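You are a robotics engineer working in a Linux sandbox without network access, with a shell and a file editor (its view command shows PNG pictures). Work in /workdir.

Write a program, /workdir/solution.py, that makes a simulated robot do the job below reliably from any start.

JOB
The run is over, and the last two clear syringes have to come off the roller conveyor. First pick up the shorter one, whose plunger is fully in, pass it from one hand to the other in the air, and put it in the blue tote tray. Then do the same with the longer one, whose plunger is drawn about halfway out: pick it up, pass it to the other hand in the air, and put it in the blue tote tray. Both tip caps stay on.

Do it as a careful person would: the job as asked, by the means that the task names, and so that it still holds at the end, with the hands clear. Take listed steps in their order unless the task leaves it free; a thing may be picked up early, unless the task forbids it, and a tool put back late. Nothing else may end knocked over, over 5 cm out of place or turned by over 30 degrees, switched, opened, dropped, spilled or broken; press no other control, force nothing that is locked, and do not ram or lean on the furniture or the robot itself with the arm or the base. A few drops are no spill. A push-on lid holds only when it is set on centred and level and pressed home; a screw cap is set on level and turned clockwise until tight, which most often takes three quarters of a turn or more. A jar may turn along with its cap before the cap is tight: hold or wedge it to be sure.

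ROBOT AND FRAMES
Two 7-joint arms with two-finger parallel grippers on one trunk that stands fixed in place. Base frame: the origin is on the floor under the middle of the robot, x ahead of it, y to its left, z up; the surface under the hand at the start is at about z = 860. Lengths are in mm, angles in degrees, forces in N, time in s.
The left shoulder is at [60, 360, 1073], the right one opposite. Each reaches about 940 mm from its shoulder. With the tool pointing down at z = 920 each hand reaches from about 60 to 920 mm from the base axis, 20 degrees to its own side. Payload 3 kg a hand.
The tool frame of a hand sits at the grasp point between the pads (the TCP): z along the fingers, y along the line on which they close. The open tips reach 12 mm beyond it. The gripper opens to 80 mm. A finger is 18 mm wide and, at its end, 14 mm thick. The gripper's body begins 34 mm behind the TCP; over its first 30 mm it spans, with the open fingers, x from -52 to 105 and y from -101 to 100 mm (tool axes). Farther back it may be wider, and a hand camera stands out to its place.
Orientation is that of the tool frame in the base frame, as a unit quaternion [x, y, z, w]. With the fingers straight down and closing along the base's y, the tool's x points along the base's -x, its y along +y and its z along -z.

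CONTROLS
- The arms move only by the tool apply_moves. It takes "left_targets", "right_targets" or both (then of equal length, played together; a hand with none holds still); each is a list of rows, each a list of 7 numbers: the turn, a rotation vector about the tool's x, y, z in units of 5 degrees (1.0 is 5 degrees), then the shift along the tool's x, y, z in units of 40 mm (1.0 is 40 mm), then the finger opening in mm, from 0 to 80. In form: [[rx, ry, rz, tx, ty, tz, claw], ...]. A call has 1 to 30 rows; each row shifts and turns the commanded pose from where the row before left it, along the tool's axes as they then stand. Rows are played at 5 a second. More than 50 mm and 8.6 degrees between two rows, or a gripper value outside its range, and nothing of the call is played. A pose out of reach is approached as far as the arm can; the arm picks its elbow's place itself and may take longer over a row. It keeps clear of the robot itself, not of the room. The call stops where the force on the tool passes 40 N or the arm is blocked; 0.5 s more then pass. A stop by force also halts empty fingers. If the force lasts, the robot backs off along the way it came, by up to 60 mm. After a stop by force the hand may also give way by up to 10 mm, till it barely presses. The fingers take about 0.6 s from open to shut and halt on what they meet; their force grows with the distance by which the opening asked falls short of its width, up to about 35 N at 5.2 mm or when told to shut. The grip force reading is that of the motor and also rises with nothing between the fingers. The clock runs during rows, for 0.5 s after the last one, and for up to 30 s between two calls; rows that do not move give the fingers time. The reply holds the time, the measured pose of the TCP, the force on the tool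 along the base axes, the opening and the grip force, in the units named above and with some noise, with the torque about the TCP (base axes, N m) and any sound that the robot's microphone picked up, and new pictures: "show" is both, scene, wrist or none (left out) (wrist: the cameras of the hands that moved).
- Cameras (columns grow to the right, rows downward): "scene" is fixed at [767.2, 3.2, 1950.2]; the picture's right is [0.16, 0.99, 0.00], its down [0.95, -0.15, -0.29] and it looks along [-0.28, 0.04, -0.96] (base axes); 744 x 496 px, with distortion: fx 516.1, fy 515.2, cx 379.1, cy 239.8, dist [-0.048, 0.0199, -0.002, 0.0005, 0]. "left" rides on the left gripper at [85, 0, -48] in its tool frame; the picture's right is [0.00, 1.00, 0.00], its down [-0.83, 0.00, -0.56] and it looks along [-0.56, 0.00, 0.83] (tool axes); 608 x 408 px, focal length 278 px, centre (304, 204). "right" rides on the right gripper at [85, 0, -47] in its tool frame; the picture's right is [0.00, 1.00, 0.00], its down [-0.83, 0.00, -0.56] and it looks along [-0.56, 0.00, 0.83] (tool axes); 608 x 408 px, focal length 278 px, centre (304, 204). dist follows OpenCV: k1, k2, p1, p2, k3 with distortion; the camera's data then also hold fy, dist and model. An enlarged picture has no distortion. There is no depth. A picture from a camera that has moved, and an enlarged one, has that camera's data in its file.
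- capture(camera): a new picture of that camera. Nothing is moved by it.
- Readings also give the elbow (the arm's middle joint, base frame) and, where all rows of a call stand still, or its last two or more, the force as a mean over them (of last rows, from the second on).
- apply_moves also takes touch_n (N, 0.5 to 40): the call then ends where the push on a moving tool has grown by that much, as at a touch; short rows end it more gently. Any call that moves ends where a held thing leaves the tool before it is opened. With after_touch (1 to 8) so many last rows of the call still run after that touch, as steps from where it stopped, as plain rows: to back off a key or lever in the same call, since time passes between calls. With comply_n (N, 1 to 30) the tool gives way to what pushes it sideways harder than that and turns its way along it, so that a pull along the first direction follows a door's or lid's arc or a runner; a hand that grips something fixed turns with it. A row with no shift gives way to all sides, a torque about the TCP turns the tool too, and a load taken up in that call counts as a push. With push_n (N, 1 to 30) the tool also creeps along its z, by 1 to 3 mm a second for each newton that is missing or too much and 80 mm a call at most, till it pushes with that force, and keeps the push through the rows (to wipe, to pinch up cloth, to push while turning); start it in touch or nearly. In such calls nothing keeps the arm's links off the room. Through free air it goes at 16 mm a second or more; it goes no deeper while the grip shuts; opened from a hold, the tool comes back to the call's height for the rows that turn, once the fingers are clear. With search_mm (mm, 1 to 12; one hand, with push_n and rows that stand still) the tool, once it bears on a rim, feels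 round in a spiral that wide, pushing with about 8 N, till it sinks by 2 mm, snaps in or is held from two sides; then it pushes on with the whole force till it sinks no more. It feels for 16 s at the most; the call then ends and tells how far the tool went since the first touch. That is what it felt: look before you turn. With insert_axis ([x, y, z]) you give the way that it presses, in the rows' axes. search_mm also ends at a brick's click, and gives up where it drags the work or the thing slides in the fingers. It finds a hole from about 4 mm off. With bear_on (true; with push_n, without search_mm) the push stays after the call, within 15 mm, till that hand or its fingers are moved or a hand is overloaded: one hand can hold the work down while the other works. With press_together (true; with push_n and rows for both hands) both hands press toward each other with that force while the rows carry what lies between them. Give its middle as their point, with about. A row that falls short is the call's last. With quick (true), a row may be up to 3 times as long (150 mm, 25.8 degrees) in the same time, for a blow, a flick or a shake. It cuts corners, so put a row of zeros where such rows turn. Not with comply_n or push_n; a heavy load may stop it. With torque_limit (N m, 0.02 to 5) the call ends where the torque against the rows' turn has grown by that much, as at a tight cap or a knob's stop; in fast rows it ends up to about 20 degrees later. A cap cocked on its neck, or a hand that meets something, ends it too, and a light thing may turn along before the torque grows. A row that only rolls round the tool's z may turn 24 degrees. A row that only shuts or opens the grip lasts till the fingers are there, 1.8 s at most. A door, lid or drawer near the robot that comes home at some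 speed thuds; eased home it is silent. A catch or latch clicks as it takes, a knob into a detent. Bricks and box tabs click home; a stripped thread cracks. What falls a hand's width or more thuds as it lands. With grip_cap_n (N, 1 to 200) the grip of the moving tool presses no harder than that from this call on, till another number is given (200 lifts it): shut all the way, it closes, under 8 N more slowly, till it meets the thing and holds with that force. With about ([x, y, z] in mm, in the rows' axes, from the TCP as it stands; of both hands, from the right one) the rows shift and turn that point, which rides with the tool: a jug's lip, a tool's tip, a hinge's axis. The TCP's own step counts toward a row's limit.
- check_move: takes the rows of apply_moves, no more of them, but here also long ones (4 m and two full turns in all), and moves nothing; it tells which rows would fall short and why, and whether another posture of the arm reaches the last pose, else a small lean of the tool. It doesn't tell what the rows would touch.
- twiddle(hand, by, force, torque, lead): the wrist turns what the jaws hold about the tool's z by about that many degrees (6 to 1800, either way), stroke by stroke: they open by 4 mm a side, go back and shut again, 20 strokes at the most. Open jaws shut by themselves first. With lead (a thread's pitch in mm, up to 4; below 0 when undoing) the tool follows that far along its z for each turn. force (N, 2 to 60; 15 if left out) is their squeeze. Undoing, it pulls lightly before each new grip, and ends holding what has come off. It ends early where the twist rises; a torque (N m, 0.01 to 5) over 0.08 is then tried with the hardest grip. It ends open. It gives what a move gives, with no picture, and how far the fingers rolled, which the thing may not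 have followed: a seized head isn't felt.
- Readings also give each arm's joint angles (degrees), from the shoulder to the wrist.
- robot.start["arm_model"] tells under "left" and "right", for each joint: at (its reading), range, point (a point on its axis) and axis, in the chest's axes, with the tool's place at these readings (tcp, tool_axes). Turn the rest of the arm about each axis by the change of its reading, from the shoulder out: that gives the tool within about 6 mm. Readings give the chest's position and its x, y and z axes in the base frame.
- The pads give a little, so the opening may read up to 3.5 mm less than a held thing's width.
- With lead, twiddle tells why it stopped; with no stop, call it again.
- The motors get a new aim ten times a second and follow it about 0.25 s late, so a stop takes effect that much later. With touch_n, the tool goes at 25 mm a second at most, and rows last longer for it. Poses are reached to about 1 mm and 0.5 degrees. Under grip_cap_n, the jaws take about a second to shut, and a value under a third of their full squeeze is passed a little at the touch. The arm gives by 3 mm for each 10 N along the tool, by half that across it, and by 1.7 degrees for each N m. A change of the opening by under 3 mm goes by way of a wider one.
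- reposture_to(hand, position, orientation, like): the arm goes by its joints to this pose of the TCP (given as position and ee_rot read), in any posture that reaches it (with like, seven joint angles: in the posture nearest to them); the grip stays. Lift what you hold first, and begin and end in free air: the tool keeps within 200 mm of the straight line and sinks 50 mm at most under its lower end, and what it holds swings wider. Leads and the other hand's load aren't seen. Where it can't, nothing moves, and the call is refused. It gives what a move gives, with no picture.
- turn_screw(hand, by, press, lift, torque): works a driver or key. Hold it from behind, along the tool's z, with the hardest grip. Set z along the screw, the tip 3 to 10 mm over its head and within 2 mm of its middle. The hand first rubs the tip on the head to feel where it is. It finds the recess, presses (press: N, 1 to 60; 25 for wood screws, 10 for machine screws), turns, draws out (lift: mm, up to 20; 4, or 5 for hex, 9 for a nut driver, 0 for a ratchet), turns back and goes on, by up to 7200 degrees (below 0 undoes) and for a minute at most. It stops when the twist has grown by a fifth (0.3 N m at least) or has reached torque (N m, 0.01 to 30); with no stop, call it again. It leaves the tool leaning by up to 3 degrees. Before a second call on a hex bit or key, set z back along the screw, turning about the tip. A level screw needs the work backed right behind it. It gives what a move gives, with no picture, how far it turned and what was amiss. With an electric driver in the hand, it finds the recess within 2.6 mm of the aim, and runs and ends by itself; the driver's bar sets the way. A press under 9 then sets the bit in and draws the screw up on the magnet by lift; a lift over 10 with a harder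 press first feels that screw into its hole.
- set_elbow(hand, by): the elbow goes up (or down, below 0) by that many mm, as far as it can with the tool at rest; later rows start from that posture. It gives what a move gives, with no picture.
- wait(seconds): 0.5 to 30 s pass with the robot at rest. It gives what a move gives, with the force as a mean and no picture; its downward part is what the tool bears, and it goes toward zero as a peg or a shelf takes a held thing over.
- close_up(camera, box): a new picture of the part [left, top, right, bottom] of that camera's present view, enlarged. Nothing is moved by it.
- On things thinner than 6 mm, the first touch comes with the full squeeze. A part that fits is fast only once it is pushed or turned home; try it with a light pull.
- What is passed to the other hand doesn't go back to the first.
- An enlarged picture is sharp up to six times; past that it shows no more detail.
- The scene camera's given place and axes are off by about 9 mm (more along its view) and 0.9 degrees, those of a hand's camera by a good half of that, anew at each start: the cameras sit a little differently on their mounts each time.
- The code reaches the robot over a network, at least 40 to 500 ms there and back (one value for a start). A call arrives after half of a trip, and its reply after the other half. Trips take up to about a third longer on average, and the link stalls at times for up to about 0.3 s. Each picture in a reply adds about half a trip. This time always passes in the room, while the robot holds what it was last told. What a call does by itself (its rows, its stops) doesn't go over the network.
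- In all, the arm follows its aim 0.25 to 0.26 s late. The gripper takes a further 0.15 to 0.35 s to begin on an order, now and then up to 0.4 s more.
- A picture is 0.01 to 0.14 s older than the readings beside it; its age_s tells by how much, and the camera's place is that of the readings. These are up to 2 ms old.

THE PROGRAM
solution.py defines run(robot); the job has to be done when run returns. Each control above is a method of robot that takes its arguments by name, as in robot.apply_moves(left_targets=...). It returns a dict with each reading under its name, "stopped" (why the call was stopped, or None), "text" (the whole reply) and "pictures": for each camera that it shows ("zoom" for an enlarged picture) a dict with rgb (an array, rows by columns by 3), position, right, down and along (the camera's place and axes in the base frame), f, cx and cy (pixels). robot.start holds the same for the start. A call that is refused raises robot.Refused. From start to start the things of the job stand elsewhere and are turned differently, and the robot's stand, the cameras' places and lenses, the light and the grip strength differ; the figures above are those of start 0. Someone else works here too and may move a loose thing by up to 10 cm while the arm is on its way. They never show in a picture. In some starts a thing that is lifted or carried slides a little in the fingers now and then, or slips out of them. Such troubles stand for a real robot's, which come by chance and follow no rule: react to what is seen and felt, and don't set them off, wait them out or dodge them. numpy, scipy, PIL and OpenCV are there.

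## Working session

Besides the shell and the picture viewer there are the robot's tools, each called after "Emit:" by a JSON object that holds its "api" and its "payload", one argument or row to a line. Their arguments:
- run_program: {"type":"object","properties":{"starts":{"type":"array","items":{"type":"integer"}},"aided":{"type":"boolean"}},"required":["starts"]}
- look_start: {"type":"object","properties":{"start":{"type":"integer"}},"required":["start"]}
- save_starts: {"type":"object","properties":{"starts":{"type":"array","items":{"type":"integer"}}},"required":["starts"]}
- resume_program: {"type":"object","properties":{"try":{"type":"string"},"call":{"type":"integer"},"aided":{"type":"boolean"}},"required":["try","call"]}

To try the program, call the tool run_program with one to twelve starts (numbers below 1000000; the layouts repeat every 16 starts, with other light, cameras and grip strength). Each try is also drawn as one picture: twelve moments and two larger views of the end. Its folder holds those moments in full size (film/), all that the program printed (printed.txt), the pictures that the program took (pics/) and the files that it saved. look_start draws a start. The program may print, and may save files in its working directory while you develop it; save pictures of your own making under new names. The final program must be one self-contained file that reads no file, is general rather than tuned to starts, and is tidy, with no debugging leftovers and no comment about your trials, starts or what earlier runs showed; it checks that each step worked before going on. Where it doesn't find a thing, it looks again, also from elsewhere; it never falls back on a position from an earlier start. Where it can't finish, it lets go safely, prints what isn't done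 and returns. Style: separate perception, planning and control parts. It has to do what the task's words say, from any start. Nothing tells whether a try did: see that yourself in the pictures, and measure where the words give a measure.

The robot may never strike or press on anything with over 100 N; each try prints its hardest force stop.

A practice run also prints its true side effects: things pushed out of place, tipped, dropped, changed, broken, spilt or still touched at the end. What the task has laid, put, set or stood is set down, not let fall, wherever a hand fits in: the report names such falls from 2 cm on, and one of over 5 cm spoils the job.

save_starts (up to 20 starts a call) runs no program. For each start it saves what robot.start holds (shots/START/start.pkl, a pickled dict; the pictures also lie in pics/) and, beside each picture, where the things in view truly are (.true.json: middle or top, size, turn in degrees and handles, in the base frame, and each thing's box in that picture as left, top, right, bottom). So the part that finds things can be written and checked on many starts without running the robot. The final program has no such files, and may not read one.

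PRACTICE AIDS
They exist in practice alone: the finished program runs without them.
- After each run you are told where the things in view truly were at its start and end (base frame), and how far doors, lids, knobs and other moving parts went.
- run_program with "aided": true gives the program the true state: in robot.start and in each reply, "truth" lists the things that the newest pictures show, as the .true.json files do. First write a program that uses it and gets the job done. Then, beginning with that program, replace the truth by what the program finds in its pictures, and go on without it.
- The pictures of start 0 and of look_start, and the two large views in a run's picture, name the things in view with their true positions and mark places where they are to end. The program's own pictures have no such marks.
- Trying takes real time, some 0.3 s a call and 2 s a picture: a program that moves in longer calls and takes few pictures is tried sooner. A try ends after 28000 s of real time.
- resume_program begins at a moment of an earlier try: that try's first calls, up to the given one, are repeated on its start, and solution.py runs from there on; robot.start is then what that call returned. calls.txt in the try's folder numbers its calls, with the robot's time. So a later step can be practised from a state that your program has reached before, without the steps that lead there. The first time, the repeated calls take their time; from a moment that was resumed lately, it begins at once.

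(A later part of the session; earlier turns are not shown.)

View /tmp/ends.png

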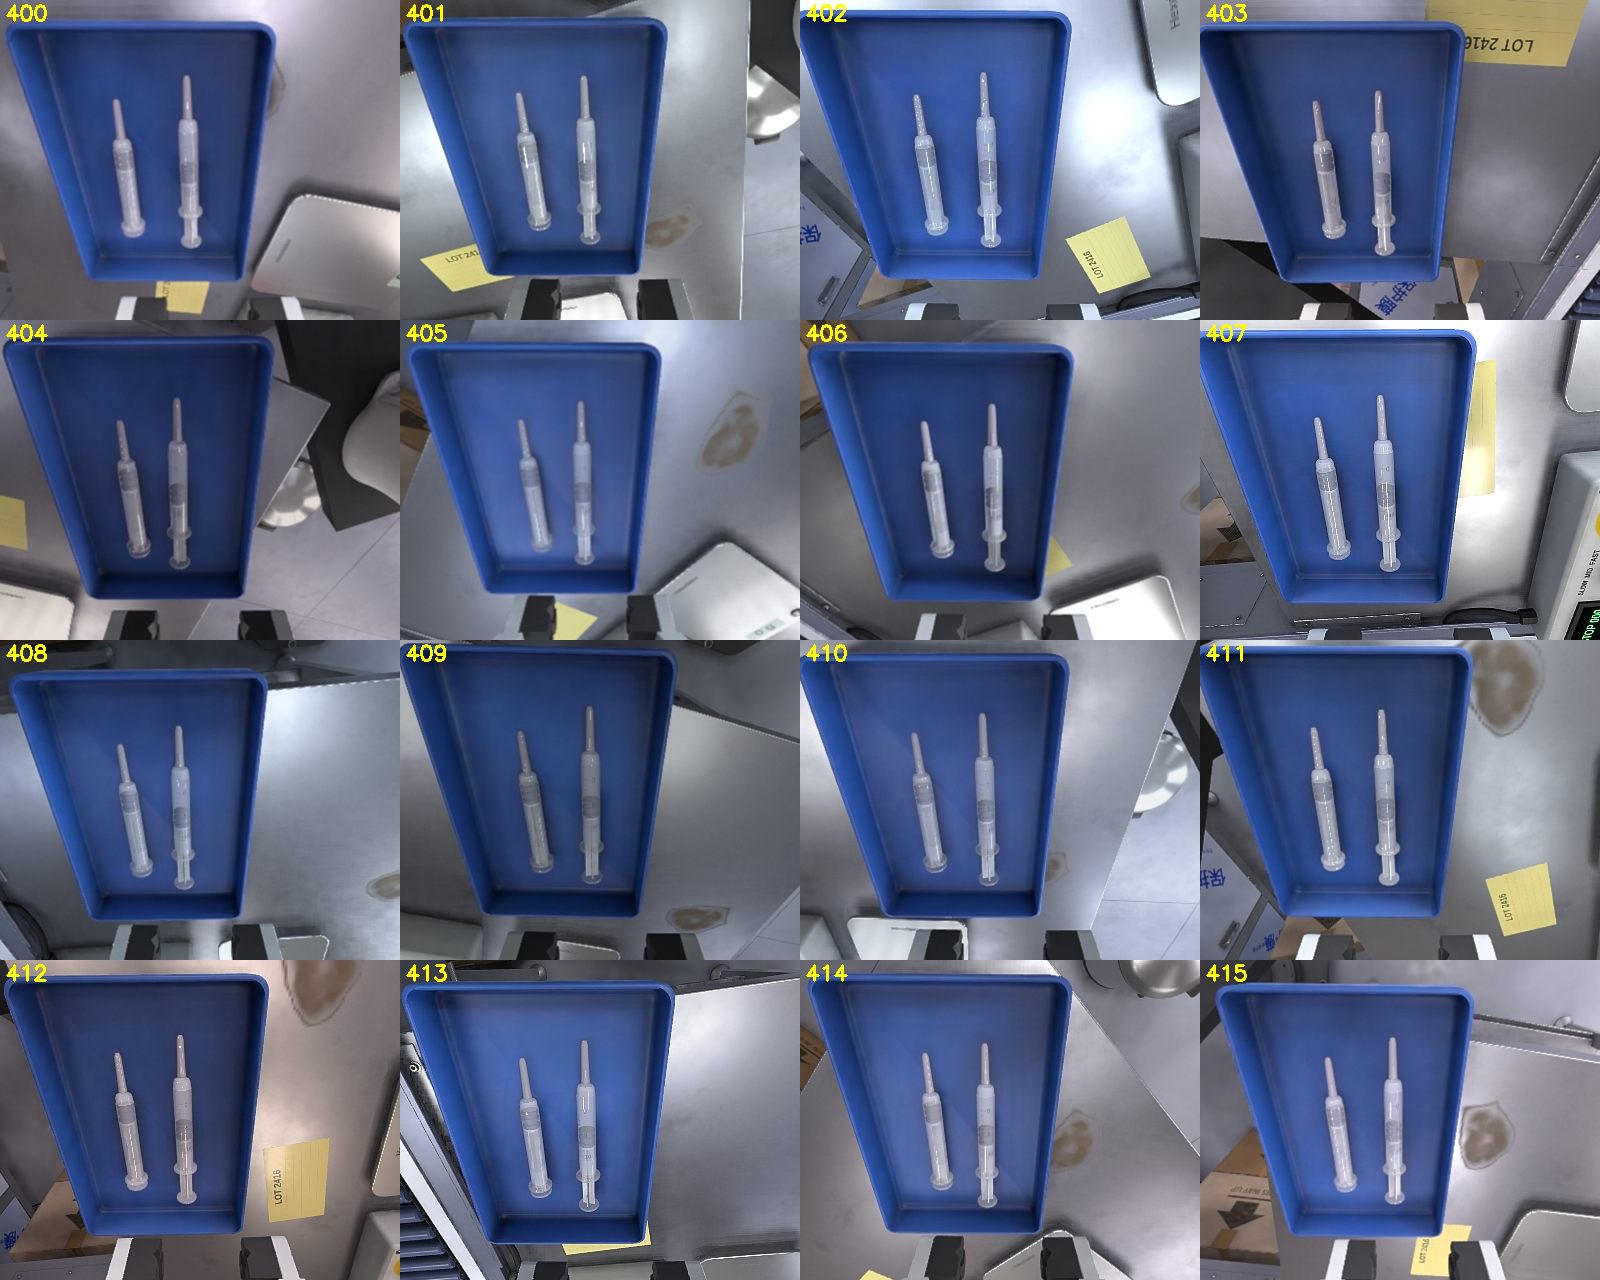

